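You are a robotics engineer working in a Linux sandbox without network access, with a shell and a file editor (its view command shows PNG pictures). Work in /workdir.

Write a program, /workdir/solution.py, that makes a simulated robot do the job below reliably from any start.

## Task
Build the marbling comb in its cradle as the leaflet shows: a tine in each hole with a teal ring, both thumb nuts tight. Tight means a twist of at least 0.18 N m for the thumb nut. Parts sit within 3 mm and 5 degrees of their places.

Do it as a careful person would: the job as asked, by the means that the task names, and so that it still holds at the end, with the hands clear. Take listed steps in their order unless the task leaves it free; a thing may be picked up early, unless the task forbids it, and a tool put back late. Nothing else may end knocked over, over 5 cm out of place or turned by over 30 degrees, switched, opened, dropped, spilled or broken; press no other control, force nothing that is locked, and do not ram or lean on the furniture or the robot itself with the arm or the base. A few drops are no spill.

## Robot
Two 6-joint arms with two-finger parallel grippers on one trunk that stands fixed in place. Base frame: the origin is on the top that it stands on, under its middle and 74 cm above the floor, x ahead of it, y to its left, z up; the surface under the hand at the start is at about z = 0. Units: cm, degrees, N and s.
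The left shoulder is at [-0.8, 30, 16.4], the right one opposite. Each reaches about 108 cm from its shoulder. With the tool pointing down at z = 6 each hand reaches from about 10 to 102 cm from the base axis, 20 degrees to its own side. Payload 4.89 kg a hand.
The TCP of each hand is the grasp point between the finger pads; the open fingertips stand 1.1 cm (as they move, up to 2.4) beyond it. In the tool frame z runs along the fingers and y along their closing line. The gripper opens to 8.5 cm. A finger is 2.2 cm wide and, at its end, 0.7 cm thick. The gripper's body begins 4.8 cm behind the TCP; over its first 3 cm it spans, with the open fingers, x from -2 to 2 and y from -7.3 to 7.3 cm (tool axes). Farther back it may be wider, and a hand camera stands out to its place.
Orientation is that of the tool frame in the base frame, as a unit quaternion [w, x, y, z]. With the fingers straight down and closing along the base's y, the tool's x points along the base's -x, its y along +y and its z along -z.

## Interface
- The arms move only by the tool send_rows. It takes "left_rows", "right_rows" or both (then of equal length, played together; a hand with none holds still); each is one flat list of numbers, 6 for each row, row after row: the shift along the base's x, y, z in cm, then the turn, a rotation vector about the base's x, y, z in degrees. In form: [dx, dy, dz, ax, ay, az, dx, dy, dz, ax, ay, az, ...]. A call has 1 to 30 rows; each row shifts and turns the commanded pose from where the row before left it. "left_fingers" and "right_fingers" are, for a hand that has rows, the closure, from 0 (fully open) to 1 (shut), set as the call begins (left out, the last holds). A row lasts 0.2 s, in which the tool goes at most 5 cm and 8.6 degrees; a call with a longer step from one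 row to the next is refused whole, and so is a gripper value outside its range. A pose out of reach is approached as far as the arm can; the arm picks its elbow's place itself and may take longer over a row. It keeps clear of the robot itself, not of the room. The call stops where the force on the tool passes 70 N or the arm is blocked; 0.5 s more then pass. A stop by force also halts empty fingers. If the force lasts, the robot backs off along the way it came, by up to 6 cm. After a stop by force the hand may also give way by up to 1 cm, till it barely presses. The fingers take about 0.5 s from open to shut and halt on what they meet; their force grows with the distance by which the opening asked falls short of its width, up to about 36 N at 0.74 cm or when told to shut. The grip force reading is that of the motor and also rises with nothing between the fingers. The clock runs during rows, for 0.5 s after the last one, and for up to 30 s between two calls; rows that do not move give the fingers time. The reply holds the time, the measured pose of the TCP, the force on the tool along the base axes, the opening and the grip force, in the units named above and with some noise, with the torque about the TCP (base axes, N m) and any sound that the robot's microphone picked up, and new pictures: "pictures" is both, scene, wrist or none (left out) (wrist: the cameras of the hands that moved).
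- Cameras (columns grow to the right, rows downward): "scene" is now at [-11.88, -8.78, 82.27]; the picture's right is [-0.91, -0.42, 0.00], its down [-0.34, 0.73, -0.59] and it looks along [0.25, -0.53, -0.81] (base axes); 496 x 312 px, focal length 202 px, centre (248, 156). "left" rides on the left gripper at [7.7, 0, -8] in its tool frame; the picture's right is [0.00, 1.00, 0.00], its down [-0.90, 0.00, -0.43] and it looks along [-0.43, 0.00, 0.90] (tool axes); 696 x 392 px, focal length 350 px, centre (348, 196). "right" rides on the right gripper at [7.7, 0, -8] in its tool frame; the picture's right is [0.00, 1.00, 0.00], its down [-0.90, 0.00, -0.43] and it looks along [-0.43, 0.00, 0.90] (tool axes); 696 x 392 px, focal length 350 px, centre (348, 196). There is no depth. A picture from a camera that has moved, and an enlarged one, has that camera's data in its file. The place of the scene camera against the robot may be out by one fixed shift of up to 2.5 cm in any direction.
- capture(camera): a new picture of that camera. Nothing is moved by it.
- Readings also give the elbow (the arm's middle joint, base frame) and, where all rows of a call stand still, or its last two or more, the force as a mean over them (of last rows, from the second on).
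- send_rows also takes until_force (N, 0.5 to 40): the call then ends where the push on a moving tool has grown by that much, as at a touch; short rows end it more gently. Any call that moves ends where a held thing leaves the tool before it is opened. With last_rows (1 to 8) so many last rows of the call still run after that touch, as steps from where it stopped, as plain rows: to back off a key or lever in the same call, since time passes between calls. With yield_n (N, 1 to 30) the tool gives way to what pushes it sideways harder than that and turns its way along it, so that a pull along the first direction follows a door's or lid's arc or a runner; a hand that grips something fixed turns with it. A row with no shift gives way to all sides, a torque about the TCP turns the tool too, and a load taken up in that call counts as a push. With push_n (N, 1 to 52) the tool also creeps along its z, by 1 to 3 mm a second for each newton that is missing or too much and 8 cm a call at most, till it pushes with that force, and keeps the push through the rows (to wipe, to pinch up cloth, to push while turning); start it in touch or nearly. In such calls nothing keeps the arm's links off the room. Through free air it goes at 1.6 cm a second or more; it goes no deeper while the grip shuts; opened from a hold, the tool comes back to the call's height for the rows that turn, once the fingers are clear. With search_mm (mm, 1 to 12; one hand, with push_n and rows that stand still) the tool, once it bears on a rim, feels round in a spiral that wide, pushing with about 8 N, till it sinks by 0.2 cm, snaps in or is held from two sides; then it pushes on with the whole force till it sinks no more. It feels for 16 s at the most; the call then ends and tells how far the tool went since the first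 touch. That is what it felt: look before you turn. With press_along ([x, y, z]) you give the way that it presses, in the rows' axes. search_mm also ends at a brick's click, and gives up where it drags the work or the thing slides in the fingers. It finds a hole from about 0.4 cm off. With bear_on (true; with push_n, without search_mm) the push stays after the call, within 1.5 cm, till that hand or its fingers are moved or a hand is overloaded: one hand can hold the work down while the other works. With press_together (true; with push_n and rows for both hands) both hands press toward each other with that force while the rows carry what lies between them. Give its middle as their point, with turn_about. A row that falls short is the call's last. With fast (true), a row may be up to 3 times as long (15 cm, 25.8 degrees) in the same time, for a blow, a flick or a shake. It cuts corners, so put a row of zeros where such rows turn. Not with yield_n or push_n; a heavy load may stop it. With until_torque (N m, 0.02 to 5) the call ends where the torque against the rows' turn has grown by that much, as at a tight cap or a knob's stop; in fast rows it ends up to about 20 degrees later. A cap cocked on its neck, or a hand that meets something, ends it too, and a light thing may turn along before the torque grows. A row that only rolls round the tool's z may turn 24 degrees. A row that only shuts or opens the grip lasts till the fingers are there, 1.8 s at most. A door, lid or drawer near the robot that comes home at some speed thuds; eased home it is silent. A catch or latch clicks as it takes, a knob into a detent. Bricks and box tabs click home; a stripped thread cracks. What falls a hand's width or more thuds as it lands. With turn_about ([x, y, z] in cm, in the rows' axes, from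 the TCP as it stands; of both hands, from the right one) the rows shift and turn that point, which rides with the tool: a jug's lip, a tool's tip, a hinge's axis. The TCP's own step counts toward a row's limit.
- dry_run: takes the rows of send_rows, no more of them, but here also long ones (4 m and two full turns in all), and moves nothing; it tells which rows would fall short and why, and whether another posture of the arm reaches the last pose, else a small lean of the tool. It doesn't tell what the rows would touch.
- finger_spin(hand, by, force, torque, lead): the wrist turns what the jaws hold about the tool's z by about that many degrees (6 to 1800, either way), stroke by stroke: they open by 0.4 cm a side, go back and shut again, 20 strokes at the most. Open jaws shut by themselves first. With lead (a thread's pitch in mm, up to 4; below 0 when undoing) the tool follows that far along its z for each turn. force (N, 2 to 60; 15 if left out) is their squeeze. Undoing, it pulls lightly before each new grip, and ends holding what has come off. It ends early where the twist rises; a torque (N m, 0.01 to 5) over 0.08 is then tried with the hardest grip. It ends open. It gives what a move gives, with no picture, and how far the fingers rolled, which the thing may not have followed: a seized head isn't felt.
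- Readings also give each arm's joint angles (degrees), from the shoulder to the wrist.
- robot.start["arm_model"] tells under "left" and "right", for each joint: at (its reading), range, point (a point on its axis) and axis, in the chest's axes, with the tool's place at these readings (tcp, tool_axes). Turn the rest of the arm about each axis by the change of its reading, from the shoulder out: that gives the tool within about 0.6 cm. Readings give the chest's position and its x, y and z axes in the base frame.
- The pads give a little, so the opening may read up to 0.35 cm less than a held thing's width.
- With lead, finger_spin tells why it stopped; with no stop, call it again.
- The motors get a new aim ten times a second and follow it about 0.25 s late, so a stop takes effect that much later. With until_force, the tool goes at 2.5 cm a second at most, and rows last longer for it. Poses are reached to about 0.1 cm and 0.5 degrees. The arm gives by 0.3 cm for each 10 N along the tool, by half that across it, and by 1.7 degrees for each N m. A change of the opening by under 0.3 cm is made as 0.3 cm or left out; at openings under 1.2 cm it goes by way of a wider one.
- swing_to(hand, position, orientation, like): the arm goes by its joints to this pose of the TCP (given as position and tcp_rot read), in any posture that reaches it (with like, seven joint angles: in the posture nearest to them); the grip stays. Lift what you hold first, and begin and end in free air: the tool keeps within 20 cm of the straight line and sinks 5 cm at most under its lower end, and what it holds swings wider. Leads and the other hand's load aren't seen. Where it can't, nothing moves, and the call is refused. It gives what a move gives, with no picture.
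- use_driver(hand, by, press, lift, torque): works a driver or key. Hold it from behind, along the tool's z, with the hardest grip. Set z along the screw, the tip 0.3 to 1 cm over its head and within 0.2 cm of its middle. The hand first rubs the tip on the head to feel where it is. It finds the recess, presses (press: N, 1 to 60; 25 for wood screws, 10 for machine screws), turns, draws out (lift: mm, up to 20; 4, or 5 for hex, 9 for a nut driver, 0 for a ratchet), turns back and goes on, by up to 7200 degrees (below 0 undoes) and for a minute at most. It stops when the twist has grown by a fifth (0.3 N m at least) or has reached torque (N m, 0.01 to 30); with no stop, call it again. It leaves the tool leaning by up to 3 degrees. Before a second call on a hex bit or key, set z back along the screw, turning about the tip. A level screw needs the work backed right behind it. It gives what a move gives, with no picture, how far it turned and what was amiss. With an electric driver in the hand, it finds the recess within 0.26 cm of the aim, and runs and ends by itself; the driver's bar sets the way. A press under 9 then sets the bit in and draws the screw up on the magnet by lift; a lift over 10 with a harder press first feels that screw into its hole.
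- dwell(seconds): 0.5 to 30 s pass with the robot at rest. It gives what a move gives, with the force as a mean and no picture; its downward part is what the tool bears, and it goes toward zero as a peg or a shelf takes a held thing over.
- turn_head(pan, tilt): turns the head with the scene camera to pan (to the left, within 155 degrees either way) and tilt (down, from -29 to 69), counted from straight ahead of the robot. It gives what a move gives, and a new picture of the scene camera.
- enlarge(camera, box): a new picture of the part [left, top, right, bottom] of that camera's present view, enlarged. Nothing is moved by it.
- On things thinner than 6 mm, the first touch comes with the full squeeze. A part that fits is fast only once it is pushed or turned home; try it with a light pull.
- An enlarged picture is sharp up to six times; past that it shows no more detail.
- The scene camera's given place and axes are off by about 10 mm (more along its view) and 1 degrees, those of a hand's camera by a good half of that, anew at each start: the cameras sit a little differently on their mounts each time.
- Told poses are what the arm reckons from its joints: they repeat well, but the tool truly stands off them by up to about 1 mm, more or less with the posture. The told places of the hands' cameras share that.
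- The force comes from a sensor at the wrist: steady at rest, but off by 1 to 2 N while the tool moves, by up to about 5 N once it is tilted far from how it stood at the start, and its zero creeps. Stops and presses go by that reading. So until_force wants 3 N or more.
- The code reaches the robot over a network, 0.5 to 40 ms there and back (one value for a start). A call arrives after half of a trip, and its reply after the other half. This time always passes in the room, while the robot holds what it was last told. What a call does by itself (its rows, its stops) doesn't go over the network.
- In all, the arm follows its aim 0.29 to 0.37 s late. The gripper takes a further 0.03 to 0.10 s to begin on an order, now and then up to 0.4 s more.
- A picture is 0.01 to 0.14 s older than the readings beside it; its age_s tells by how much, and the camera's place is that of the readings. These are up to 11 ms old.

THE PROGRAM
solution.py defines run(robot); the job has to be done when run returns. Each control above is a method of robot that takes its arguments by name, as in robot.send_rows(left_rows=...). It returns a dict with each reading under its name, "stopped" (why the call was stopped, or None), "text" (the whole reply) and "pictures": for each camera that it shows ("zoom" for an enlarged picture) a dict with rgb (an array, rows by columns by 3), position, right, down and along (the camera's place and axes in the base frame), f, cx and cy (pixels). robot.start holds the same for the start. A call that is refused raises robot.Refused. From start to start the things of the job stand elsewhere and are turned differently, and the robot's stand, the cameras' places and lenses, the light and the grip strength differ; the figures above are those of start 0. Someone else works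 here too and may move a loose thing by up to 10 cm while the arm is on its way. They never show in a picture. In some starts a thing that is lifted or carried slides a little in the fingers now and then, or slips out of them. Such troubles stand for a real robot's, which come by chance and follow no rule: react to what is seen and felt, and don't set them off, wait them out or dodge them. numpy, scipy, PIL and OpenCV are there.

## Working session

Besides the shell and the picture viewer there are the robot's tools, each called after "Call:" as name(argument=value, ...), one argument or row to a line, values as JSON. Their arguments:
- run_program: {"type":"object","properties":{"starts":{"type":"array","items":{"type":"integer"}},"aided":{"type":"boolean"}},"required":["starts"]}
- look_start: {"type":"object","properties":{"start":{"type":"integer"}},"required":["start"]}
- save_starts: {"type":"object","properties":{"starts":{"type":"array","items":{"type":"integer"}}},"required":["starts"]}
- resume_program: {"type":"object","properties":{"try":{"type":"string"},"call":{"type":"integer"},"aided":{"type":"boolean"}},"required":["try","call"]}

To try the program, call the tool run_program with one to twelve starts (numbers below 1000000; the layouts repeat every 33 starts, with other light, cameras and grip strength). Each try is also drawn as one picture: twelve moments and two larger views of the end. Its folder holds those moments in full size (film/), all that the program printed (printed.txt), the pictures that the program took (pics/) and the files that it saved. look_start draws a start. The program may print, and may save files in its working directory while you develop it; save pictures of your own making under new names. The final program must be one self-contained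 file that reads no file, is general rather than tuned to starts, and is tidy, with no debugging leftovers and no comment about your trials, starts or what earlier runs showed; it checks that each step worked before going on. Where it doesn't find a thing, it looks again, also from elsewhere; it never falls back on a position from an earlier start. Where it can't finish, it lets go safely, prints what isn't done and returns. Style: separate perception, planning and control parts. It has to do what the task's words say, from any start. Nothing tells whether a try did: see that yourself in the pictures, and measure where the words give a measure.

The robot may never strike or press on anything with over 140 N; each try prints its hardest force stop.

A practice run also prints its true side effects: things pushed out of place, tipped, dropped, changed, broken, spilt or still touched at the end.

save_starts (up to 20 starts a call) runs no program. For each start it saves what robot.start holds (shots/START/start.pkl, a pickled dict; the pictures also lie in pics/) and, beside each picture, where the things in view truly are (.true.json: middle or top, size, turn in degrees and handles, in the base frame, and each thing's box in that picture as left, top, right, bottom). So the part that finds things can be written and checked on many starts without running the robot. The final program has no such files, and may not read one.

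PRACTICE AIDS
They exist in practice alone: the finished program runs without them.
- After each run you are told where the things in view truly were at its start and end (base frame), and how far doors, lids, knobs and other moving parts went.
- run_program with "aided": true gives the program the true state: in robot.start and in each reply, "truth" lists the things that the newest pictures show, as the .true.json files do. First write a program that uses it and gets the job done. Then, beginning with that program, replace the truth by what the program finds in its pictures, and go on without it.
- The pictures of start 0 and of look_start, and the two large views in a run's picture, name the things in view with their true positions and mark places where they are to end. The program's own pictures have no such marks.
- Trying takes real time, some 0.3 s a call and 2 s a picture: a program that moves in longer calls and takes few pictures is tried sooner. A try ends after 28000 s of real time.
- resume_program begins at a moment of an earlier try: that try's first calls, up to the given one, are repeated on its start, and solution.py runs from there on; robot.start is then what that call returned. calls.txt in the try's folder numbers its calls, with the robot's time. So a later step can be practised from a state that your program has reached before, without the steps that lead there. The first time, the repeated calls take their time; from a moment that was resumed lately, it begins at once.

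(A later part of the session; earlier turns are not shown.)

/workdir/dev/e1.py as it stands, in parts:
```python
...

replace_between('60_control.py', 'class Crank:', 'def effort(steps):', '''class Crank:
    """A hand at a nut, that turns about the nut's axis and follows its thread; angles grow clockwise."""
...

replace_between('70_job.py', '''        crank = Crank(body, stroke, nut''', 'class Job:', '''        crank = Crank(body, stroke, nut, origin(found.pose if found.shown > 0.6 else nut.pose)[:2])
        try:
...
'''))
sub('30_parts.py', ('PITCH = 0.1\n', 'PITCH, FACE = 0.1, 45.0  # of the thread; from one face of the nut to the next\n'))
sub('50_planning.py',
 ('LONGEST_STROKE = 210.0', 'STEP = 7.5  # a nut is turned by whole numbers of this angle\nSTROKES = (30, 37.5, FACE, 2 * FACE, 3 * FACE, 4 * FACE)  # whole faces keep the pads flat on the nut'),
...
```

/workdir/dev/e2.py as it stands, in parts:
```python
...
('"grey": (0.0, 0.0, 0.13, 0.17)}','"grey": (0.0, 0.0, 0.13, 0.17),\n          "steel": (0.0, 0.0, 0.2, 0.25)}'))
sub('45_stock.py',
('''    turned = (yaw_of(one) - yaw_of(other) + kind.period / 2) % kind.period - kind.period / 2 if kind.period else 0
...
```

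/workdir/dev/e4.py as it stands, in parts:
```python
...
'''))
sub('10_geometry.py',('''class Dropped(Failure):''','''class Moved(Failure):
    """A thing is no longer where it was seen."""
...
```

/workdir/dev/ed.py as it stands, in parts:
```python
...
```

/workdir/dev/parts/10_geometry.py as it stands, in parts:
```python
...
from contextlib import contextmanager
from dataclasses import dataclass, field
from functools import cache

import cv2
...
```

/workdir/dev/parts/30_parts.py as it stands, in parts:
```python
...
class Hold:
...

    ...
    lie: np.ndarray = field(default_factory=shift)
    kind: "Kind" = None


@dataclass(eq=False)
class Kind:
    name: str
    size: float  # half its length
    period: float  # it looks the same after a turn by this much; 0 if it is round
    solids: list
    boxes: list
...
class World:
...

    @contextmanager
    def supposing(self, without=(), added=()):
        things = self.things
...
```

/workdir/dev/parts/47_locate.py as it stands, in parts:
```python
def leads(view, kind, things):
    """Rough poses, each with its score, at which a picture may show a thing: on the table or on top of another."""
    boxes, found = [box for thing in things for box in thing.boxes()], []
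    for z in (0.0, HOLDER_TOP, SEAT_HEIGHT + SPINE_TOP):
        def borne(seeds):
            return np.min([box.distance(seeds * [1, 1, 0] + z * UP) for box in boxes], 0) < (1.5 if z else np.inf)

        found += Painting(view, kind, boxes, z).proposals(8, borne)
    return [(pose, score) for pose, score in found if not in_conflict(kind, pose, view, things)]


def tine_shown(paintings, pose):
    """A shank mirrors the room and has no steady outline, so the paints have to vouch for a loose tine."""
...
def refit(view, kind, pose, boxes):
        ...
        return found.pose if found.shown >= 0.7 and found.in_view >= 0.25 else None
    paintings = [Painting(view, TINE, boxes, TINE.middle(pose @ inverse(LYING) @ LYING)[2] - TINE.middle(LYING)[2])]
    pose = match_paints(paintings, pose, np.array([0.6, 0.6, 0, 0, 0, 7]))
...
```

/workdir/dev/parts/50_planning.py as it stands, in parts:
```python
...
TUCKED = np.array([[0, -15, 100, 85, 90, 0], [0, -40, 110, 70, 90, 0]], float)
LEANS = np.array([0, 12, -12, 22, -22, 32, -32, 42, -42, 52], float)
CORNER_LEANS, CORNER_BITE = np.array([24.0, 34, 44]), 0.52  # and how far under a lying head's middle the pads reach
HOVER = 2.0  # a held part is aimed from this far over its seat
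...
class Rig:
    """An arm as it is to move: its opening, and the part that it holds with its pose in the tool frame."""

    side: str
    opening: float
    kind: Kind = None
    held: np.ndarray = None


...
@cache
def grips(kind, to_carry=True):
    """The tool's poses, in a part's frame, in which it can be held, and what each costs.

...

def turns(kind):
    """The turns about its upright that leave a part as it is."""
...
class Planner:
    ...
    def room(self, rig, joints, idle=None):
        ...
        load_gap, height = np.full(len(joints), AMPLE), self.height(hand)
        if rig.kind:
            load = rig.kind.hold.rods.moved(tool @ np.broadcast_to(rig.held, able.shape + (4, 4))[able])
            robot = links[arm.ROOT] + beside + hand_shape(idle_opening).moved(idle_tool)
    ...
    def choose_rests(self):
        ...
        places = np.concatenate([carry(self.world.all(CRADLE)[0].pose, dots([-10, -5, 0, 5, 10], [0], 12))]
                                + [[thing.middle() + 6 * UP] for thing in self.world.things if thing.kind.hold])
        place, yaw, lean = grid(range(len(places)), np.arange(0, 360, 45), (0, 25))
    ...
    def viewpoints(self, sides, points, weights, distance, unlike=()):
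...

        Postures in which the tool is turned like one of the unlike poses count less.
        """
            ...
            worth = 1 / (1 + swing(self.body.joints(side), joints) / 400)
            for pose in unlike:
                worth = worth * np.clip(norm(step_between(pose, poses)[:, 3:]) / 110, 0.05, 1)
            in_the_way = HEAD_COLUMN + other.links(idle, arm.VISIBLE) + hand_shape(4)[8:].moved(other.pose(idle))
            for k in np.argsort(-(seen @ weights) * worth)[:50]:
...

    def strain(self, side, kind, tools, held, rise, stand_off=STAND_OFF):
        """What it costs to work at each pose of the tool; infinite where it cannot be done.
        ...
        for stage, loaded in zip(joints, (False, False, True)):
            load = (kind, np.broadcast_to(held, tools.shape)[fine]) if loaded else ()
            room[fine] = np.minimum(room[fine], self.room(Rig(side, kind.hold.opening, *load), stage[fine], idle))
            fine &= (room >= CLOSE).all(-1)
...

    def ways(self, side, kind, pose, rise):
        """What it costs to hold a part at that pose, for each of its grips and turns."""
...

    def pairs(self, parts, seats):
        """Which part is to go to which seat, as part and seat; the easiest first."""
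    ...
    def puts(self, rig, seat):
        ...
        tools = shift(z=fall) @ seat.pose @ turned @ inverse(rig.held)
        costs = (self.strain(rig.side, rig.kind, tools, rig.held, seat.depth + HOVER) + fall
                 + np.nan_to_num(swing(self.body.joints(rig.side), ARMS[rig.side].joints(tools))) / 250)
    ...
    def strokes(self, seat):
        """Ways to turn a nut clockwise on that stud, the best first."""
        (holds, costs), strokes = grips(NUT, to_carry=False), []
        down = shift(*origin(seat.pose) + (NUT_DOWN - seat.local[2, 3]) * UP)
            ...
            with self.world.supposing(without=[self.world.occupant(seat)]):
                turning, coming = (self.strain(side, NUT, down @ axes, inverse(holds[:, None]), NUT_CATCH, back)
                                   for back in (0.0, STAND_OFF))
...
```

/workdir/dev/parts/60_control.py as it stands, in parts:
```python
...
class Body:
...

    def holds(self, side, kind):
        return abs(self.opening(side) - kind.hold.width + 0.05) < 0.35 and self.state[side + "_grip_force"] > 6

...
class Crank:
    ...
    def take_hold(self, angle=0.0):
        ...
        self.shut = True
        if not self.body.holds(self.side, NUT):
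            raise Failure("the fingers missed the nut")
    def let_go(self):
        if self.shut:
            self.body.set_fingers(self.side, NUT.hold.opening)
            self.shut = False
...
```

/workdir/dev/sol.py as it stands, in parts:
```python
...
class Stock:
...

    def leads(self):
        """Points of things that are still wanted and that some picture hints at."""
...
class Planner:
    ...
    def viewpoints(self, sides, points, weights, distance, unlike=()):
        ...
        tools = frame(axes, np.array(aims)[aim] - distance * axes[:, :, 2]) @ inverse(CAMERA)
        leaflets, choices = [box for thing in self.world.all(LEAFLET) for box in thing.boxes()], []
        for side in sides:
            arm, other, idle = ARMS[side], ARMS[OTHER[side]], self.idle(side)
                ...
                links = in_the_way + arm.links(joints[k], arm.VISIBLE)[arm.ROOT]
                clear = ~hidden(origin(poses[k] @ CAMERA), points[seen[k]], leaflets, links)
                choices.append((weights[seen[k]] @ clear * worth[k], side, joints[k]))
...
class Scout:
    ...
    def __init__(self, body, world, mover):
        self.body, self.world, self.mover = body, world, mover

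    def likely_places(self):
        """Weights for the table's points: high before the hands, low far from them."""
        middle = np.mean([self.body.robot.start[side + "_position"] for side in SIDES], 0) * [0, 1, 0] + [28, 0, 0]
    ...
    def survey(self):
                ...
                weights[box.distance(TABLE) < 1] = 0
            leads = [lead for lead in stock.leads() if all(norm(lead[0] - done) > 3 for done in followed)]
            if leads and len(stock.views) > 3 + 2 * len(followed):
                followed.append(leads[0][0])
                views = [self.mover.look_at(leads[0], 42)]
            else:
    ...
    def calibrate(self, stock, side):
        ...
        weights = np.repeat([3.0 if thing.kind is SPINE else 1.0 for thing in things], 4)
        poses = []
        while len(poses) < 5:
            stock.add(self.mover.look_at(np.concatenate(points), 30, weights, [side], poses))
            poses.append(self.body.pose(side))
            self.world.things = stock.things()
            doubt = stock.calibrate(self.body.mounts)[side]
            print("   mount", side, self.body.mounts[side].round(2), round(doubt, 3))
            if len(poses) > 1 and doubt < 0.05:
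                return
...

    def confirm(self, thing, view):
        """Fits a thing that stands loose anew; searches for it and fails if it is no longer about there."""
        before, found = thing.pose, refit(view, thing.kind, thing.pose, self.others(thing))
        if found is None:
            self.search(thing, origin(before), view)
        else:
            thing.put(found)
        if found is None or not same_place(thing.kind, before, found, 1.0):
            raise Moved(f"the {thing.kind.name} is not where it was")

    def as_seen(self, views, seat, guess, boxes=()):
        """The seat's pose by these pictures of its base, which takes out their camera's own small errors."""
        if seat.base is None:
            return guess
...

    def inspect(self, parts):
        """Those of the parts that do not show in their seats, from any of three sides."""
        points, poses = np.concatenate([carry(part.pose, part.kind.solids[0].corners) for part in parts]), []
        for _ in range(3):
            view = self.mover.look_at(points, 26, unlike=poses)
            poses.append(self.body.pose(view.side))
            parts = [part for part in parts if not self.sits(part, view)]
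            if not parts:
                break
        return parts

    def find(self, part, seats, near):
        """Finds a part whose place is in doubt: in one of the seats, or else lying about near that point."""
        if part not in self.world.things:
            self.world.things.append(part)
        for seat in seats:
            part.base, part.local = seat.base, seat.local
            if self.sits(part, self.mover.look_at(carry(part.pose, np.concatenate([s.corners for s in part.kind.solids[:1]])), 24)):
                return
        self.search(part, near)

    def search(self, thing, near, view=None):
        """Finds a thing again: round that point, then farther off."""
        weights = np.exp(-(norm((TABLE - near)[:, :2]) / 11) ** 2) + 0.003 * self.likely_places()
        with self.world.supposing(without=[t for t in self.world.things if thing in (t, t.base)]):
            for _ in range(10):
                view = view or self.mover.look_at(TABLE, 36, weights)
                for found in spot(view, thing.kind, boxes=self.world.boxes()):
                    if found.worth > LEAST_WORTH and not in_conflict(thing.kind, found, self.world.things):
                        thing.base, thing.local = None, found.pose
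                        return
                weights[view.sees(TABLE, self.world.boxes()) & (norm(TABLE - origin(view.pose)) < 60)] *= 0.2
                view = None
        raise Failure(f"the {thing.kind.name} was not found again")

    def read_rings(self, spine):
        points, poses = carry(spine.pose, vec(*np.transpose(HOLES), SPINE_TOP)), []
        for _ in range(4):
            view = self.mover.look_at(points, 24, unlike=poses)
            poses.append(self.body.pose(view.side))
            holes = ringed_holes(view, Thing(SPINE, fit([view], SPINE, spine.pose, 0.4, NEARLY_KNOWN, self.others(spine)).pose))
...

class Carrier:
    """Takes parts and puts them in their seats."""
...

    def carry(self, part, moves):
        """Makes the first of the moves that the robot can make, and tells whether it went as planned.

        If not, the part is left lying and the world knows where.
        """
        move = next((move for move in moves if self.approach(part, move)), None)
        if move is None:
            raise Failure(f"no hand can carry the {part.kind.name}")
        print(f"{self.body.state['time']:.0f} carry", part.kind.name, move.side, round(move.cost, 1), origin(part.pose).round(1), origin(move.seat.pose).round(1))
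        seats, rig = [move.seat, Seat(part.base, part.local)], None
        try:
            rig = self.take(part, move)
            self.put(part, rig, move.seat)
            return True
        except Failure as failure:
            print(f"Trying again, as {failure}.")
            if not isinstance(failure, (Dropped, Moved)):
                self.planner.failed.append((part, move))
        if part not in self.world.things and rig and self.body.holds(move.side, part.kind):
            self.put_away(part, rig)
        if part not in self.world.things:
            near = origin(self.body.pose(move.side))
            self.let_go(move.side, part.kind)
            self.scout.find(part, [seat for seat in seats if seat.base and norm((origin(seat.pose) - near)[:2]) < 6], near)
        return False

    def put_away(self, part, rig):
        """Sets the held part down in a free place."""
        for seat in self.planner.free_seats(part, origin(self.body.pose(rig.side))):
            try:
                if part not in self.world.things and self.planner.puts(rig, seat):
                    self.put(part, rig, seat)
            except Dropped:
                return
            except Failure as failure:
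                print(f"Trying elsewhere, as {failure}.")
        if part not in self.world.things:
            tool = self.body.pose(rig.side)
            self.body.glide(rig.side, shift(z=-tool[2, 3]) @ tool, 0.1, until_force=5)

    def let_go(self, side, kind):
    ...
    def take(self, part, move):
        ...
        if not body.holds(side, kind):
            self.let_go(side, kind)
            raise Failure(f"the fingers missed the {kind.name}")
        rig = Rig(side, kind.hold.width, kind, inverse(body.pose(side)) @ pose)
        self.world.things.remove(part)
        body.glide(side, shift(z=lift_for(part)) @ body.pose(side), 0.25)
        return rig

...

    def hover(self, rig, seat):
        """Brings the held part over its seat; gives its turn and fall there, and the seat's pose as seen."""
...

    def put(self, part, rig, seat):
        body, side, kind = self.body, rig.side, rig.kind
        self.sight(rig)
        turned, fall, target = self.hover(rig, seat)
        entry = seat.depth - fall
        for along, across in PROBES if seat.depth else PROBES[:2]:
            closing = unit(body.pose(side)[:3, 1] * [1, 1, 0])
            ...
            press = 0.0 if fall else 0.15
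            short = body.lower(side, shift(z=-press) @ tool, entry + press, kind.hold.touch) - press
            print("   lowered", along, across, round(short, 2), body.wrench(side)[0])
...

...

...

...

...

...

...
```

```bash
cd /workdir/dev && cat > e60.py <<'EOF'
from ed import *
sub('30_parts.py',
('''    kind: "Kind" = None


@dataclass(eq=False)
class Kind:''','''    kind: "Kind" = None

    @property
    def usual(self):
        return self is self.kind.holds[0]


@dataclass(eq=False)
class Kind:'''),
('''    @contextmanager
    def supposing(self, without''','''    def lose(self, thing, near):
        self.things = [other for other in self.things if other is not thing]
        self.lost[thing] = near

    def place(self, thing, base, local):
        thing.base, thing.local = base, local
        self.lost.pop(thing, None)
        if thing not in self.things:
            self.things.append(thing)

    @contextmanager
    def supposing(self, without'''))
sub('50_planning.py',
('''LEANS = np.array([0, 12, -12, 22, -22, 32, -32, 42, -42, 52], float)
''',''),
('''    """An arm as it is to move: its opening, and the part that it holds with its pose in the tool frame."""

    side: str
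    opening: float
    kind: Kind = None
    held: np.ndarray = None
''','''    """An arm as it is to move: its opening, its hold on a part, and that part's pose in the tool frame."""

    side: str
    opening: float
    hold: Hold = None
    held: np.ndarray = None

    @property
    def kind(self):
        return self.hold.kind
'''),
('''    side: str
    grip: np.ndarray
    seat: Seat
''','''    side: str
    hold: Hold
    grip: np.ndarray
    seat: Seat
'''),
(cut('50_planning.py','@cache\ndef grips','def turns('),'''@cache
def grips(hold, to_carry=True):
    """The tool's poses, in a part's frame, that make this hold, and what each costs.

    A round part is carried to its seat only so that the camera sees past it.  A tine can also be
    held by the very corner of the pads, which leaves the fingers clear of the table as it lies.
    """
    kind = hold.kind
    leans = [lean for lean in hold.leans if lean > -15 or kind.period or not (hold.usual and to_carry)]
    lean, offset, yaw = grid(leans, hold.offsets, (0,) if hold.usual else (0, 180))
    slant, low_corner = np.radians(np.abs(lean)), np.interp(np.abs(lean), [0, 20, 45], [1.1, 0.6, 0.3])
    tips = shift(np.sign(lean) * (1.1 * np.cos(slant) - low_corner), 0, hold.lowest + 1.1 * np.sin(slant))
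    poses = inverse(hold.lie) @ flat(offset, 0, yaw) @ tips @ tool_axes(0, lean)
    costs = (lean / np.where((lean < 0) & hold.usual, 16, 25)) ** 2 + 0.3 * np.abs(offset)
    if kind is TINE and hold.usual:
        slant = np.radians(90 - LYING_TILT - CORNER_LEANS)
        tips = shift(1.1 - CORNER_BITE / 2 / np.sin(slant), 0, CORNER_BITE / 2 / np.cos(slant))
        poses = np.concatenate([poses, shift(z=HEAD) @ tool_axes(0, CORNER_LEANS) @ tips])
        costs = np.concatenate([costs, 2 + ((CORNER_LEANS - 34) / 20) ** 2])
    poses = poses @ shift(z=-finger_reach(hold.width))
    centres, radii = hand_shape(hold.opening).moved(poses).spheres()
    clear = np.min([box.distance(centres) - radii for box in kind.boxes], (0, 2)) > 0.2
    return poses[clear], costs[clear]


'''),
('''        if rig.kind:
            load = rig.kind.hold.rods.moved(''','''        if rig.hold:
            load = rig.kind.rods.moved('''),
('if thing.kind.hold])','if thing.kind.holds])'),
('''        Postures in which the tool is turned like one of the unlike poses count less.''',
 '''        Postures in which the camera stands or is turned as in one of the unlike views count less.'''),
('''            for pose in unlike:
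                worth = worth * np.clip(norm(step_between(pose, poses)[:, 3:]) / 110, 0.05, 1)
''','''            for view in unlike:
                change = step_between(view.told, poses @ CAMERA)
                worth = worth * np.clip(norm(change[:, 3:]) / 110, 0.05, 1) * np.clip(norm(change[:, :3]) / distance * 2, 0.2, 1)
'''),
('def strain(self, side, kind, tools,','def strain(self, side, hold, tools,'),
('''            load = (kind, np.broadcast_to(held, tools.shape)[fine]) if loaded else ()
            room[fine] = np.minimum(room[fine], self.room(Rig(side, kind.hold.opening, *load), stage[fine], idle))''',
'''            load = (hold, np.broadcast_to(held, tools.shape)[fine]) if loaded else ()
            room[fine] = np.minimum(room[fine], self.room(Rig(side, hold.opening, *load), stage[fine], idle))'''),
(cut('50_planning.py','    def ways(self','    def pairs('),'''    def ways(self, side, hold, pose, rise):
        """What it costs to hold a part at that pose, for each of the hold's grips and the part's turns."""
        key = (side, hold, rise, np.array([pose] + [thing.pose for thing in self.world.things]).tobytes())
        if key not in self.known:
            tools = grips(hold)[0][:, None]
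            self.known[key] = self.strain(side, hold, pose @ turns(hold.kind) @ tools, inverse(tools), rise)
        return self.known[key]

    def takes(self, part, side, hold):
        with self.world.supposing(without=[part]):
            return self.ways(side, hold, part.pose, lift_for(part)) + grips(hold)[1][:, None]

    def can_take(self, part):
        """Whether a hand can take the part up in several ways without much strain."""
        return sum((self.takes(part, side, part.kind.holds[0]) < STOP_OVER_COST).sum() for side in SIDES) >= 3

    def moves(self, part, seat, holds=None):
        """The carries that take the part straight to the seat, the best first; by the usual hold if none is given."""
        moves = []
        for side, hold in product(SIDES, holds or part.kind.holds[:1]):
            takes, tools = self.takes(part, side, hold), turns(part.kind) @ grips(hold)[0][:, None]
            if not np.isfinite(takes).any():
                continue
            with self.world.supposing(without=[part]):
                puts = np.min([self.ways(side, hold, shift(z=fall) @ seat.pose, seat.depth + HOVER) + fall / 2
                               for fall in seat.falls], 0)
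            reach = swing(self.body.joints(side), ARMS[side].joints(part.pose @ tools))
            totals = takes + np.nan_to_num(reach) / 250 + puts.min(1)[:, None]
            for failed in [move for tried, move in self.failed if tried is part and (move.side, move.hold) == (side, hold)]:
                totals += 1.5 * (norm(step_between(failed.grip, tools)[..., 3:]) < 25)
            moves += [Move(totals[g, t], side, hold, tools[g, t], seat) for g, t in np.argwhere(np.isfinite(totals))]
        return sorted(moves, key=lambda move: move.cost)

    def cost(self, part, seat):
        return min([move.cost for move in self.moves(part, seat)[:1]], default=np.inf)

    def table_seats(self, part, near, lies=None):
        """Places on the table, near that point, where the part can be left: at rest, or in one of these lies."""
        kind, bare = part.kind, self.world.bare
        middles = bare[(bare[:, :2] % 2 == 0).all(1)]
        place, heading = grid(range(len(middles)), kind.headings(15 if kind.period else 30))
        poses, rods = flat(*middles[place, :2].T, heading), kind.rods.moved(kind.rest)
        patch = dots(*(np.arange(axis.min() - 1.5, axis.max() + 1.6) for axis in np.concatenate([rods.a, rods.b]).T[:2]), 0)
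        poses = poses[np.isin(np.round(carry(poses, patch)) @ [1000, 1, 0], bare @ [1000, 1, 0]).mean(1) > 0.95]
        centres, radii = rods.moved(poses).spheres()
        gaps = np.min([(box.distance(centres) - radii).min(-1) for box in self.world.boxes(but=[part])], 0)
        variety = np.random.default_rng(0).exponential(12, len(poses))
        ranks = norm((origin(poses) - near)[:, :2]) + 8 * np.clip(3.5 - gaps, 0, None) + variety
        poses = poses[[k for k in np.argsort(ranks) if gaps[k] > 1.3][:70]]
        return [Seat(None, pose @ lie, falls=(0.0, 0.2, 0.45))
                for pose, lie in zip(poses, cycle([kind.rest] if lies is None else lies))]

    def stop_overs(self, part, seats, built=(), holds=None):
        """Carries to places from which the part can go on to each of the seats, once those parts are built in."""
        kind, found, ahead = part.kind, [], origin(seats[0].pose)
        stops = [seat for holder in self.world.all(HOLDER) if kind is TINE and not holds
                 for seat in holder_seats(holder) if not self.world.occupant(seat)]
        for count, stop in enumerate(stops + self.table_seats(part, ahead + 20 * unit(MIDDLE - ahead))):
            if moves := self.moves(part, stop, holds)[:2]:
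                landings = [stop.local] if stop.base else stop.local @ inverse(kind.rest) @ LANDINGS @ kind.rest
                with self.world.supposing(without=[part]), self.world.supposing_built(built):
                    onward = max(self.cost(Thing(kind, local, stop.base), seat) for seat in seats for local in landings)
                found += [replace(move, cost=move.cost + onward) for move in moves if np.isfinite(onward)]
            if found and min(move.cost for move in found) < 3 + 4 * (kind is TINE) + 0.2 * count:
                break
        return sorted(found, key=lambda move: move.cost)

    def rescues(self, part, seat):
        """Carries that lay a fallen part where it can be taken as usual; or else turn it halfway up."""
        holds = part.kind.holds[1:]
        yield from self.stop_overs(part, [seat], holds=holds)[:8]
        stops = self.table_seats(part, MIDDLE, part.kind.halfway)[:24]
        yield from sorted([move for stop in stops for move in self.moves(part, stop, holds)[:2]], key=lambda m: m.cost)[:8]

    def options(self, part, seat, patience):
        """Carries that bring the part on toward the seat: straight ones up to that cost, stop-overs, the rest."""
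        straight = self.moves(part, seat)
        yield from [move for move in straight if move.cost < patience][:10]
        yield from self.stop_overs(part, [seat])[:8]
        yield from [move for move in straight if move.cost >= patience][:10]
        if part.base is None:
            yield from self.rescues(part, seat)

'''),
('self.strain(rig.side, rig.kind, tools,','self.strain(rig.side, rig.hold, tools,'),
('''        (holds, costs), strokes = grips(NUT, to_carry=False), []''','''        (holds, costs), strokes = grips(NUT.holds[0], to_carry=False), []'''),
('self.strain(side, NUT, down','self.strain(side, NUT.holds[0], down'),
)
sub('10_geometry.py',('from dataclasses import dataclass, field\nfrom functools import cache\n','from dataclasses import dataclass, field, replace\nfrom functools import cache\nfrom itertools import cycle, product\n'))
sub('60_control.py',
('''    def holds(self, side, kind):
        return abs(self.opening(side) - kind.hold.width + 0.05)''','''    def holds(self, side, hold):
        return abs(self.opening(side) - hold.width + 0.05)'''),
('self.body.holds(self.side, NUT)','self.body.holds(self.side, NUT.holds[0])'),
('NUT.hold.opening','NUT.holds[0].opening'))
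EOF
python3 e60.py && grep -n "opening" /workdir/runs/036_start109/trace.txt | head -3; grep -h "left the tool\|slipped" /workdir/runs/03[56]_start*/trace.txt | cut -c1-260
```

```text
54 104.2 send_rows r n17 d[8.04 44.67 -5.33 -0.05 -0.48 0.02]  p[30.22 -30.0 4.98] F[-0.1 -1.6 0.1] T[0.24 -0.05 -0.05] o0.0 g23.0 stopped in row 17 (right hand): the held thing left the tool; the commanded pose is now the measured one
## Trying again, as the part slipped from the right hand.
195 279.2 send_rows l n21 d[6.44 -26.36 1.09 -1.02 1.05 -125.39]  p[19.16 -23.67 18.95] F[0.0 -0.7 -0.1] T[0.1 0.0 -0.01] o0.0 g24.2 stopped in row 9 (left hand): the held thing left the tool; the commanded pose is now the measured one heard: thud
## Trying again, as the part slipped from the left hand.
820 944.0 send_rows l n13 d[-5.38 -5.98 -10.3 -19.37 47.4 64.78]  p[29.95 -42.77 5.09] F[-0.8 0.3 -0.7] T[-0.11 -0.05 0.15] o0.0 g18.4 stopped in row 13 (left hand): the held thing left the tool; the commanded pose is now the measured one
73 126.0 send_rows r n9 d[0.0 0.0 7.5 0.0 0.0 0.0]  p[36.1 -73.71 6.84] F[-0.1 -0.5 -0.9] T[0.08 -0.02 -0.04] o0.0 g27.4 stopped in row 5 (right hand): the held thing left the tool; the commanded pose is now the measured one
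## Trying again, as the part slipped from the right hand.
85 140.8 send_rows r n24 d[16.62 45.29 -9.12 91.1 -31.13 83.63]  p[34.53 -28.87 4.81] F[-1.0 1.2 1.5] T[-0.26 -0.21 0.0] o0.0 g20.9 stopped in row 24 (right hand): the held thing left the tool; the commanded pose is now the measured one
## Trying again, as the part slipped from the right hand.
```

```bash
cd /workdir/runs && for f in $(grep -l "left the tool" 0[123]*_start*/trace.txt | grep -v 037); do echo "== $f"; grep -B9 -m2 "left the tool" $f | cut -c1-215 | grep -v "dry_run\|capture\|enlarge" | tail -7; done 2>&1 | head -120
```

```text
== 035_start42/trace.txt
46 94.7 send_rows r n1 d[0.05 0.0 -0.0 -0.01 0.19 -0.25]  p[22.17 -74.7 2.81] F[0.6 -1.2 0.2] T[0.16 0.05 -0.03] o3.84 g0.0 
47 95.6 send_rows r n1 d[0.04 0.0 -0.0 0.32 -0.23 0.18]  p[22.25 -74.73 2.81] F[-0.3 -0.9 0.3] T[0.14 -0.07 -0.01] o3.84 g0.1 
48 96.4 send_rows r n1 d[-0.04 0.03 -0.0 -0.02 0.3 -0.26]  p[22.24 -74.65 2.8] F[0.1 -1.5 0.3] T[0.2 -0.03 -0.03] o3.84 g0.1 
49 97.4 send_rows r n1 d[0.0 0.0 0.0 0.0 0.0 0.0] {'right_fingers': 1.0} p[22.25 -74.65 2.81] F[0.1 -1.3 0.3] T[0.19 -0.03 -0.04] o2.56 g33.3 
50 99.8 send_rows r n9 d[0.0 0.0 7.5 0.0 0.0 0.0]  p[22.21 -74.65 10.34] F[-0.4 -0.7 -0.9] T[0.09 -0.08 -0.02] o2.56 g32.5 
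##    held 0.97 0.88 [-0.   -0.09  0.    0.17 -0.46 -0.04]
54 104.2 send_rows r n17 d[8.04 44.67 -5.33 -0.05 -0.48 0.02]  p[30.22 -30.0 4.98] F[-0.1 -1.6 0.1] T[0.24 -0.05 -0.05] o0.0 g23.0 stopped in row 17 (right hand): the held thing left the tool; the commanded pose is 
== 035_start60/trace.txt
##    base 0.98 0.96 [ 0.   -0.   -0.02  0.01 -0.01  0.  ]
##    tine? 0.88 0.99 0.22
189 273.5 send_rows l n6 d[-0.04 -0.05 -5.02 0.09 -0.09 -0.05] {'until_force': 7} p[15.18 -10.2 7.52] F[-0.1 -0.7 -0.3] T[0.1 -0.02 0.0] o2.44 g0.1 
190 274.6 send_rows l n1 d[0.0 0.0 0.0 0.0 0.0 0.0] {'left_fingers': 1.0} p[15.18 -10.2 7.52] F[0.2 -0.6 0.2] T[0.11 0.04 0.0] o1.16 g33.0 
191 276.8 send_rows l n8 d[0.0 0.0 7.1 0.0 0.0 0.0]  p[15.16 -10.14 14.68] F[-0.3 -0.7 0.3] T[0.11 -0.05 -0.01] o1.16 g33.2 
##    held 0.96 0.79 [-0.04 -0.01 -0.01  0.51  0.96 -0.  ]
195 279.2 send_rows l n21 d[6.44 -26.36 1.09 -1.02 1.05 -125.39]  p[19.16 -23.67 18.95] F[0.0 -0.7 -0.1] T[0.1 0.0 -0.01] o0.0 g24.2 stopped in row 9 (left hand): the held thing left the tool; the commanded pose is 
== 036_start100/trace.txt
814 932.7 send_rows l n22 d[-0.03 0.06 -3.76 -0.2 -0.18 0.31] {'until_force': 4.0} p[30.56 -5.47 9.41] F[0.2 0.3 1.0] T[-0.01 0.08 0.05] o1.15 g23.0 TOUCH
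##    lowered -0.48 0.0 2.14 [0.2 0.3 1. ]
815 934.0 send_rows l n3 d[0.0 0.0 1.5 0.0 0.0 0.0]  p[30.54 -5.47 10.96] F[0.8 0.6 -1.0] T[0.0 0.21 0.06] o1.15 g23.5 
## Trying elsewhere, as the tine does not go into its place.
##    held 0.92 0.89 [ 0.01 -0.01 -0.01 -0.11  0.06  0.08]
819 941.0 send_rows l n30 d[4.78 -31.36 4.54 8.7 -9.57 207.61]  p[35.33 -36.78 15.44] F[-0.3 -0.2 0.2] T[0.03 -0.03 0.08] o1.15 g22.7 
820 944.0 send_rows l n13 d[-5.38 -5.98 -10.3 -19.37 47.4 64.78]  p[29.95 -42.77 5.09] F[-0.8 0.3 -0.7] T[-0.11 -0.05 0.15] o0.0 g18.4 stopped in row 13 (left hand): the held thing left the tool; the commanded pose 
== 036_start102/trace.txt
##    refit thumb nut 1.0 1.0 [ 0.01 -0.05  0.    0.    0.    0.  ]
68 120.7 send_rows r n6 d[0.56 0.93 -4.89 -0.12 -0.02 0.26] {'until_force': 7} p[36.16 -73.7 2.85] F[-0.3 -0.4 0.4] T[0.02 -0.04 0.0] o3.81 g0.1 
69 121.6 send_rows r n1 d[-0.03 0.01 -0.04 -0.09 0.03 -0.25]  p[36.13 -73.68 2.79] F[0.3 -0.8 0.1] T[0.07 0.06 0.01] o3.81 g0.1 
70 122.5 send_rows r n1 d[-0.0 -0.01 0.02 0.22 0.31 0.31]  p[36.15 -73.69 2.78] F[0.3 -0.7 -0.2] T[0.09 0.04 0.02] o3.81 g0.1 
71 123.4 send_rows r n1 d[-0.02 -0.0 0.03 -0.12 -0.12 -0.36]  p[36.14 -73.68 2.77] F[0.2 -0.7 -0.4] T[0.1 0.03 0.01] o3.81 g0.0 
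72 124.5 send_rows r n1 d[0.0 0.0 0.0 0.0 0.0 0.0] {'right_fingers': 1.0} p[36.09 -73.7 2.82] F[0.6 -0.7 -0.6] T[0.09 0.07 0.02] o2.52 g35.8 
73 126.0 send_rows r n9 d[0.0 0.0 7.5 0.0 0.0 0.0]  p[36.1 -73.71 6.84] F[-0.1 -0.5 -0.9] T[0.08 -0.02 -0.04] o0.0 g27.4 stopped in row 5 (right hand): the held thing left the tool; the commanded pose is now the mea
== 036_start105/trace.txt
77 129.7 send_rows r n1 d[-0.06 -0.0 -0.02 -0.27 0.21 0.28]  p[17.88 -74.14 6.95] F[-0.2 0.9 -1.6] T[-0.16 0.1 0.08] o2.35 g0.0 
78 130.6 send_rows r n1 d[0.03 -0.05 -0.02 0.2 -0.21 -0.31]  p[17.91 -74.26 6.96] F[-0.1 0.6 -1.0] T[-0.09 0.07 0.06] o2.35 g0.0 
79 131.5 send_rows r n1 d[0.0 0.07 -0.03 -0.09 0.23 0.11]  p[17.93 -74.14 6.87] F[-0.8 1.0 -1.5] T[-0.16 0.01 0.1] o2.35 g0.1 
80 132.6 send_rows r n1 d[0.0 0.0 0.0 0.0 0.0 0.0] {'right_fingers': 1.0} p[17.94 -74.13 6.89] F[0.1 0.7 -1.4] T[-0.1 0.13 0.06] o1.15 g26.0 
81 134.9 send_rows r n8 d[0.0 0.0 7.1 0.0 0.0 0.0]  p[17.95 -74.12 13.95] F[0.0 0.4 -1.4] T[-0.08 0.1 0.04] o1.15 g26.1 
##    held 0.98 0.87 [-0.09 -0.05  0.03 -0.59 -0.54  0.4 ]
85 140.8 send_rows r n24 d[16.62 45.29 -9.12 91.1 -31.13 83.63]  p[34.53 -28.87 4.81] F[-1.0 1.2 1.5] T[-0.26 -0.21 0.0] o0.0 g20.9 stopped in row 24 (right hand): the held thing left the tool; the commanded pose is
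```

```bash
cd /workdir/dev && cat > e61.py <<'EOF'
from ed import *
sub('50_planning.py',
('''        leaflets, choices = [box for thing in self.world.all(LEAFLET) for box in thing.boxes()], []
''','''        screens, choices = [box for thing in self.world.things for box in thing.boxes()
                            if thing.kind is LEAFLET or box.distance(points).min() > 0.1], []
'''),
('points[seen[k]], leaflets, links)','points[seen[k]], screens, links)'),
(cut('50_planning.py','    def rescues(','    def options('),'''    def rescues(self, part, seats, built=()):
        """Carries that lay a fallen part where it can be taken as usual, or else turn it halfway up."""
        holds = part.kind.holds[1:]
        if part.base is not None:
            return []
        return self.stop_overs(part, seats, built, holds) or sorted(
            [move for stop in self.table_seats(part, MIDDLE, part.kind.halfway) for move in self.moves(part, stop, holds)[:2]],
            key=lambda move: move.cost)

'''),
('''        if part.base is None:
            yield from self.rescues(part, seat)
''','''        yield from self.rescues(part, [seat])[:10]
'''))
sub('60_control.py',
('''        return abs(self.opening(side) - hold.width + 0.05) < 0.35 and self.state[side + "_grip_force"] > 6''',
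'''        return (abs(self.opening(side) - hold.width + 0.05) < min(0.35, 0.6 * hold.width)
                and self.state[side + "_grip_force"] > 6)'''))
sub('47_locate.py',
(cut('47_locate.py','def leads(','def tine_shown'),'''def leads(view, kind, things):
    """Rough poses, each with its score, at which a picture may show a thing: on the table or on top of another."""
    boxes = [box for thing in things for box in thing.boxes()]
    found = Painting(view, kind, boxes).proposals(8)
    for box in [box for box in boxes if 2 < box.half[0] * box.half[1] < 100 and tilt_of(box.pose) < 10]:
        z = box.pose[2, 3] + box.half[2]
        found += Painting(view, kind, boxes, z).proposals(
            2, lambda seeds: box.distance(seeds * [1, 1, 0] + z * UP) < (kind.size if kind.period else 1.0))
    return [(pose, score) for pose, score in found if not in_conflict(kind, pose, view, things)]


'''),
('''Painting(view, TINE, boxes, TINE.middle(pose @ inverse(LYING) @ LYING)[2] - TINE.middle(LYING)[2])''',
 '''Painting(view, TINE, boxes, origin(pose @ inverse(LYING))[2])'''))
sub('45_stock.py',('def leads(self):','def hints(self):'))
sub('70_job.py',
('''            leads = [lead for lead in stock.leads() if all(norm(lead[0] - done) > 3 for done in followed)]
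            if leads and len(stock.views) > 3 + 2 * len(followed):
                followed.append(leads[0][0])
                views = [self.mover.look_at(leads[0], 42)]''',
'''            hints = [hint for hint in stock.hints() if all(norm(hint[0] - done) > 3 for done in followed)]
            if hints and len(stock.views) > 3 + 2 * len(followed):
                followed.append(hints[0][0])
                views = [self.mover.look_at(hints[0], 42)]'''),
('''        self.body, self.world, self.mover = body, world, mover

    def likely''','''        self.body, self.world, self.mover = body, world, mover
        self.examined = set()  # things that lie where a search has found them

    def likely'''),
('''        poses = []
        while len(poses) < 5:
            stock.add(self.mover.look_at(np.concatenate(points), 30, weights, [side], poses))
            poses.append(self.body.pose(side))
''','''        views = []
        while len(views) < 5:
            views.append(self.mover.look_at(np.concatenate(points), 30, weights, [side], views))
            stock.add(views[-1])
'''),
('if len(poses) > 1 and doubt','if len(views) > 1 and doubt'),
(cut('70_job.py','    def confirm(','    def as_seen('),'''    def confirm(self, thing, view):
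        """Fits a thing that stands loose anew, and fails if it is no longer about there."""
        before, found = thing.pose, refit(view, thing.kind, thing.pose, self.others(thing))
        if found is None and thing in self.examined:
            return
        if found is None:
            self.world.lose(thing, thing.middle())
        else:
            thing.put(found)
        if found is None or not same_place(thing.kind, before, found, 1.0):
            raise Moved(f"the {thing.kind.name} is not where it was")

'''),
(cut('70_job.py','    def inspect(','class Carrier'),'''    def inspect(self, parts):
        """Those of the parts that do not show in their seats, from any of three sides."""
        points, views = np.concatenate([carry(part.pose, part.kind.solids[0].corners) for part in parts]), []
        while parts and len(views) < 3:
            views.append(self.mover.look_at(points, 26, unlike=views))
            parts = [part for part in parts if not self.sits(part, views[-1])]
        return parts

    def read_rings(self, spine):
        points, views = carry(spine.pose, vec(*np.transpose(HOLES), SPINE_TOP)), []
        while len(views) < 4:
            views.append(self.mover.look_at(points, 24, unlike=views))
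            found = fit(views[-1:], SPINE, spine.pose, 0.4, NEARLY_KNOWN, self.others(spine))
            if holes := ringed_holes(views[-1], Thing(SPINE, found.pose)):
                return holes
        raise Failure("the rings could not be read")

    def find(self, part, seats, near):
        """Finds a part whose place is in doubt: in one of the seats, or else lying about near that point."""
        self.world.lose(part, near)
        for supposed in [Thing(part.kind, seat.local, seat.base) for seat in seats]:
            points = carry(supposed.pose, part.kind.solids[0].corners)
            with self.world.supposing(added=[supposed]):
                sits = self.sits(supposed, self.mover.look_at(points, 24))
            if sits:
                self.world.place(part, supposed.base, supposed.local)
                break
        self.search()

    def search(self):
        """Finds the lost things again."""
        for thing, near in list(self.world.lost.items()):
            with self.world.supposing(without=[other for other in self.world.things if other.base is thing]):
                pose = self.hunt(thing.kind, near)
            self.world.place(thing, None, pose)
            self.examined.add(thing)

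    def hunt(self, kind, near):
        """Looks round that point and then farther off; the weaker a lead, the later it is followed."""
        cells, boxes = near * [1, 1, 0] + dots(*[np.arange(-45, 46, 2.5)] * 2, 0.6), self.world.boxes()
        cells = cells[np.min([box.distance(cells) for box in boxes] + [norm(cells - arm.foot) - 7 for arm in ARMS.values()], 0) > 0.3]
        weights, views, pool, refuted = np.exp(-norm((cells - near)[:, :2]) / 9), [], [], []
        for least in np.linspace(0.7, 0.35, 20):
            views = views[-1:] + [self.mover.look_at(cells, 30 + kind.size, weights, unlike=views[-1:])]
            weights[views[-1].sees(cells, boxes) & (norm(cells - origin(views[-1].pose)) < 48 + kind.size)] *= 0.2
            pool += [(score - norm(kind.middle(guess) - near) / 200, guess)
                     for guess, score in leads(views[-1], kind, self.world.things)]
            for score, guess in sorted(pool, key=lambda lead: -lead[0]):
                if score > least and all(norm(kind.middle(guess) - place) > 2 for place in refuted):
                    print("   lead", kind.middle(guess).round(1), round(score, 2))
                    if (pose := self.examine(kind, guess)) is not None:
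                        return pose
                    refuted.append(kind.middle(guess))
        raise Failure(f"the {kind.name} was not found again")

    def examine(self, kind, guess):
        """The pose of a thing that lies about there, by close pictures from two or three sides; None if they show none."""
        views, close_ups = [], []
        while len(views) < 3:
            points = kind.corners(guess)[::5]
            try:
                views.append(self.mover.look_at(points, 21 + kind.size / 2, unlike=views))
            except Failure:
                return None
            close_ups.append(self.body.magnify(views[-1].side, views[-1], np.concatenate([points - 1, points + 1])))
            if len(views) > 1 and (pose := locate(views, close_ups, kind, guess, self.world.boxes())) is not None:
                print("   located", kind.middle(pose).round(2), round(tilt_of(pose), 1))
                return pose
            again = [lead for lead in leads(views[-1], kind, self.world.things)
                     if norm(kind.middle(lead[0]) - kind.middle(guess)) < 2 + kind.size / 3]
            if not again and len(views) > 1:
                return None
            guess = max(again, key=lambda lead: lead[1], default=[guess])[0]
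        return None


'''),
(cut('70_job.py','    def carry(self, part, moves)','    def hover('),'''    def carry(self, part, moves):
        """Makes the first of the moves that the robot can make, and tells whether it went as planned.

        If not, the part is left lying and the world knows where.
        """
        move = next((move for move in moves if self.approach(part, move)), None)
        if move is None:
            raise Failure(f"no hand can carry the {part.kind.name}")
        print(f"{self.body.state['time']:.0f} carry", part.kind.name, move.side, part.kind.holds.index(move.hold), round(move.cost, 1), origin(part.pose).round(1), origin(move.seat.pose).round(1))
        rig, source = Rig(move.side, move.hold.width, move.hold), Seat(part.base, part.local)
        try:
            self.take(part, rig, move.grip)
            self.put(part, rig, move.seat)
        except Failure as failure:
            print(f"Trying again, as {failure}.")
            if not isinstance(failure, (Dropped, Moved)):
                self.planner.failed.append((part, move))
            self.recover(part, rig, [move.seat, source])
            return False
        if not self.scout.sits(part, self.body.look(rig.side)):
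            self.scout.find(part, [Seat(part.base, part.local)] if part.base else [], part.middle())
        return True

    def recover(self, part, rig, seats):
        """Empties the hand and finds the part, which may have fallen into one of the seats."""
        if self.body.holds(rig.side, rig.hold):
            self.put_away(part, rig)
        near = origin(self.body.pose(rig.side))
        if part in self.world.things:
            seats, near = [Seat(part.base, part.local)], part.middle()
        self.let_go(rig)
        self.scout.search()
        if part not in self.scout.examined:
            self.scout.find(part, [seat for seat in seats if seat.base and norm((origin(seat.pose) - near)[:2]) < 6], near)

    def put_away(self, part, rig):
        """Sets the held part down in a free place on the table, lying at rest or else as it was taken."""
        near = origin(self.body.pose(rig.side))
        seats = self.planner.table_seats(part, near) + self.planner.table_seats(part, near, [rig.hold.lie])
        for seat in islice((seat for seat in seats if self.planner.puts(rig, seat)), 4):
            try:
                return self.put(part, rig, seat)
            except Dropped:
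                return
            except Failure as failure:
                print(f"Trying elsewhere, as {failure}.")
        tool = self.body.pose(rig.side)
        self.body.glide(rig.side, shift(z=-tool[2, 3]) @ tool, 0.1, until_force=5)

    def let_go(self, rig):
        """Opens the fingers and draws them back, unless they are clear already."""
        self.body.set_fingers(rig.side, rig.hold.opening)
        self.body.glide(rig.side, self.body.pose(rig.side) @ shift(z=-STAND_OFF), 0.3)

    def approach(self, part, move):
        """Goes to the stand-off over the part, if the robot confirms both ends of the move."""
        side, seat, arm = move.side, move.seat, ARMS[move.side]
        self.mover.prepare(side, move.hold.opening)
        with self.world.supposing(without=[part]):
            places = self.planner.puts(Rig(side, move.hold.width, move.hold, inverse(move.grip)), seat)[:2]
        for tool in [shift(z=fall) @ seat.pose @ turned @ move.grip for turned, fall in places]:
            route = self.planner.route(self.mover.empty(side), arm.joints(shift(z=seat.depth + HOVER) @ tool))
            if route is not None and self.body.can_follow(side, route, [tool, tool @ shift(z=-STAND_OFF)]):
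                tool = part.pose @ move.grip
                return self.mover.go(self.mover.empty(side), arm.joints(tool @ shift(z=-STAND_OFF)),
                                     [tool, shift(z=lift_for(part)) @ tool])
            print("   put not confirmed", route is None, self.body.state["text"][:250])
        return False

    def take(self, part, rig, grip):
        body, side, kind = self.body, rig.side, part.kind
        for back in (5.0, 0.0):
            view = body.look(side)
            self.scout.confirm(part.base or part, view)
            pose = self.scout.as_seen([view], Seat(part.base, part.local), part.pose)
            if kind is TINE and part.base and shows_tine(view, pose, self.scout.others(part)) is False:
                raise Failure("the tine did not show in its holder")
            tool = pose @ grip
            touched = body.glide(side, tool @ shift(z=-back), 0.3, **({} if back else {"until_force": 7}))
        self.scout.examined.discard(part)
        if touched and norm(origin(body.pose(side)) - origin(tool)) > 0.3:
            raise Failure(f"the fingers met something on their way to the {kind.name}")
        body.settle(side, shift(z=0.12) @ body.pose(side) if touched else tool)
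        body.set_fingers(side, 0)
        if not body.holds(side, rig.hold):
            raise Failure(f"the fingers missed the {kind.name}")
        rig.held = inverse(body.pose(side)) @ pose
        self.world.things.remove(part)
        body.glide(side, shift(z=lift_for(part)) @ body.pose(side), 0.25)

    def sight(self, rig, seat=None, seat_pose=None):
        """Looks where the part sits in the fingers; given a seat, also gives where that is."""
        body, side, kind = self.body, rig.side, rig.kind
        if not body.holds(side, rig.hold):
            raise Dropped(f"the {kind.name} slipped from the {side} hand")
        if not rig.hold.usual:
            return seat_pose
        views, tool = [body.look(side)], body.pose(side)
        if not kind.period:
            points = [kind.corners(tool @ rig.held)] + ([carry(seat_pose, circle(1.2, seat.depth))] if seat else [])
            views.append(body.magnify(side, views[0], np.concatenate(points)))
        found = fit_held(views[-1], kind, tool, rig.held)
        print("   held", round(found.shown, 2), round(found.in_view, 2), (step_between(rig.held, inverse(tool) @ found.pose)).round(2))
        if found.shown > 0.5:
            rig.held = inverse(tool) @ found.pose
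        return self.scout.as_seen(views, seat, seat_pose, Thing(kind, tool @ rig.held).boxes()) if seat else seat_pose

'''),
('PROBES if seat.depth else PROBES[:2]','PROBES if seat.depth else PROBES[:1]'),
('kind.hold.touch','kind.touch'),
('if short < max(0.3, entry / 2, entry - 1.2):','if short < (max(0.3, entry / 2, entry - 1.2) if seat.depth else 1.2):'),
('''        self.let_go(side, kind)
        part.base, part.local = seat.base, seat.local @ turned if kind.period else seat.local
        self.world.things.append(part)
        if not self.scout.sits(part, body.look(side)):
            self.scout.find(part, [Seat(part.base, part.local)], origin(part.pose))
''','''        self.world.place(part, seat.base, seat.local @ turned if kind.period else seat.local)
'''),
('''            self.put(part, rig, move.seat)
        except Failure as failure:''','''            self.put(part, rig, move.seat)
            self.let_go(rig)
        except Failure as failure:'''),
('''        """Opens the fingers and draws them back, unless they are clear already."""
''',''),
('''    def put(self, part, rig, seat):
''','''    def put(self, part, rig, seat):
        """Lowers the held part into the seat; if it meets an edge, it is offered again a little to the side."""
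'''),
('NUT.hold.opening','NUT.holds[0].opening'),
(cut('70_job.py','        bar = Thing(BAR, bar_seat','    def seat_spine'),'''        bar = Thing(BAR, bar_seat(spine).local, spine)
        nuts = [Thing(NUT, seat.local, spine) for seat in nut_seats(spine)]
        for part in self.world.all(BAR):
            self.fetch(part, [bar_seat(spine)], [spine])
        for part in self.world.all(NUT):
            self.fetch(part, nut_seats(spine), [spine, bar], nuts)
        for part in self.world.all(TINE):
            self.fetch(part, tine_seats(spine, [HOLES[0], HOLES[-1]]), [spine])

    def fetch(self, part, seats, built, its_like=()):
        """Sees to it that the part can be taken to the seats, once those parts and its like are built in."""
        for _ in range(6):
            with self.world.supposing_built([*built, *its_like]), self.world.supposing(without=self.world.all(TINE)):
                if self.planner.can_take(part):
                    return
            moves = self.planner.stop_overs(part, seats, built) or self.planner.rescues(part, seats, built)
            if not moves:
                return
            self.carrier.carry(part, moves)

'''),
('''            self.scout.search(astray[0], origin(astray[0].pose))
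''','''            self.world.lose(astray[0], astray[0].middle())
'''),
(cut('70_job.py','def succeeds(','def run('),''),
('''    def clear_hands(self):''','''    def succeeds(self, step):
        for _ in range(3):
            try:
                self.scout.search()
                step()
                return True
            except Failure as failure:
                print(f"A step failed, as {failure}.")
        return False

    def clear_hands(self):'''),
('if not succeeds(step)','if not job.succeeds(step)'))
sub('10_geometry.py',('import cycle, product','import cycle, islice, product'))
EOF
python3 e61.py && sh build.sh && python3 -m pyflakes sol.py 2>/dev/null; python3 -c "import sol" && time python3 t9.py 0 4
```

```text
0 -46 [0, 120] ferry-bar:r12/4.2@30,-48 ferry-nut:r12/4.8@28,-16 ferry-ine:r44/7.3@36,-41 ferry-ine:r34/6.7@37,-23 ine:l12/3.9 ine:l12/0.9 ine:l12/1.0 ine:l12/1.1 ine:r34/3.6 ine:l34/3.7 ine:r44/5.5 bar:l12/3.2 nut:l42/3.4 stroke:r52/45/8.6 nut:l0/0.8 stroke:l0/180/2.6 stroke:l-42/45/12.8 17s
4 -36 [0, 120] ine:l0/1.0 ine:l12/0.9 ine:l12/0.9 ine:r12/1.4 ine:l12/1.6 ine:r22/1.9 ine:r22/1.9 bar:r32/2.6 nut:l32/2.3 stroke:l22/90/6.7 nut:l0/0.7 stroke:l12/180/2.0 stroke:l22/90/6.7 14s
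8 -41 [0, 120] ferry-bar:r0/2.8@36,-40 ferry-nut:r12/3.5@30,-26 ferry-ine:r44/7.5@30,-39 ferry-ine:r34/7.2@17,-9 ferry-ine:r44/7.4@21,-24 ine:l12/3.1 ine:l0/0.7 ine:l0/0.8 ine:l12/0.9 ine:l34/3.7 ine:l44/3.9 ine:l44/4.0 bar:l22/2.0 nut:l32/2.2 stroke:l32/45/7.9 nut:l0/0.8 stroke:l12/180/2.0 stroke:l32/45/7.9 19s
12 -41 [0, 120] ferry-nut:r12/3.5@20,-20 ferry-ine:r34/7.2@39,-33 ferry-ine:r34/7.5@41,-23 ferry-ine:r44/7.6@29,-41 ine:l12/3.2 ine:l0/0.7 ine:l0/0.8 ine:l12/0.9 ine:l34/3.7 ine:l34/3.8 ine:r34/3.9 bar:l22/2.2 nut:l32/2.1 stroke:l32/45/8.0 nut:l0/0.8 stroke:l12/180/2.0 stroke:l32/45/8.0 16s
real	1m6.639s
user	1m6.684s
sys	0m0.112s
```

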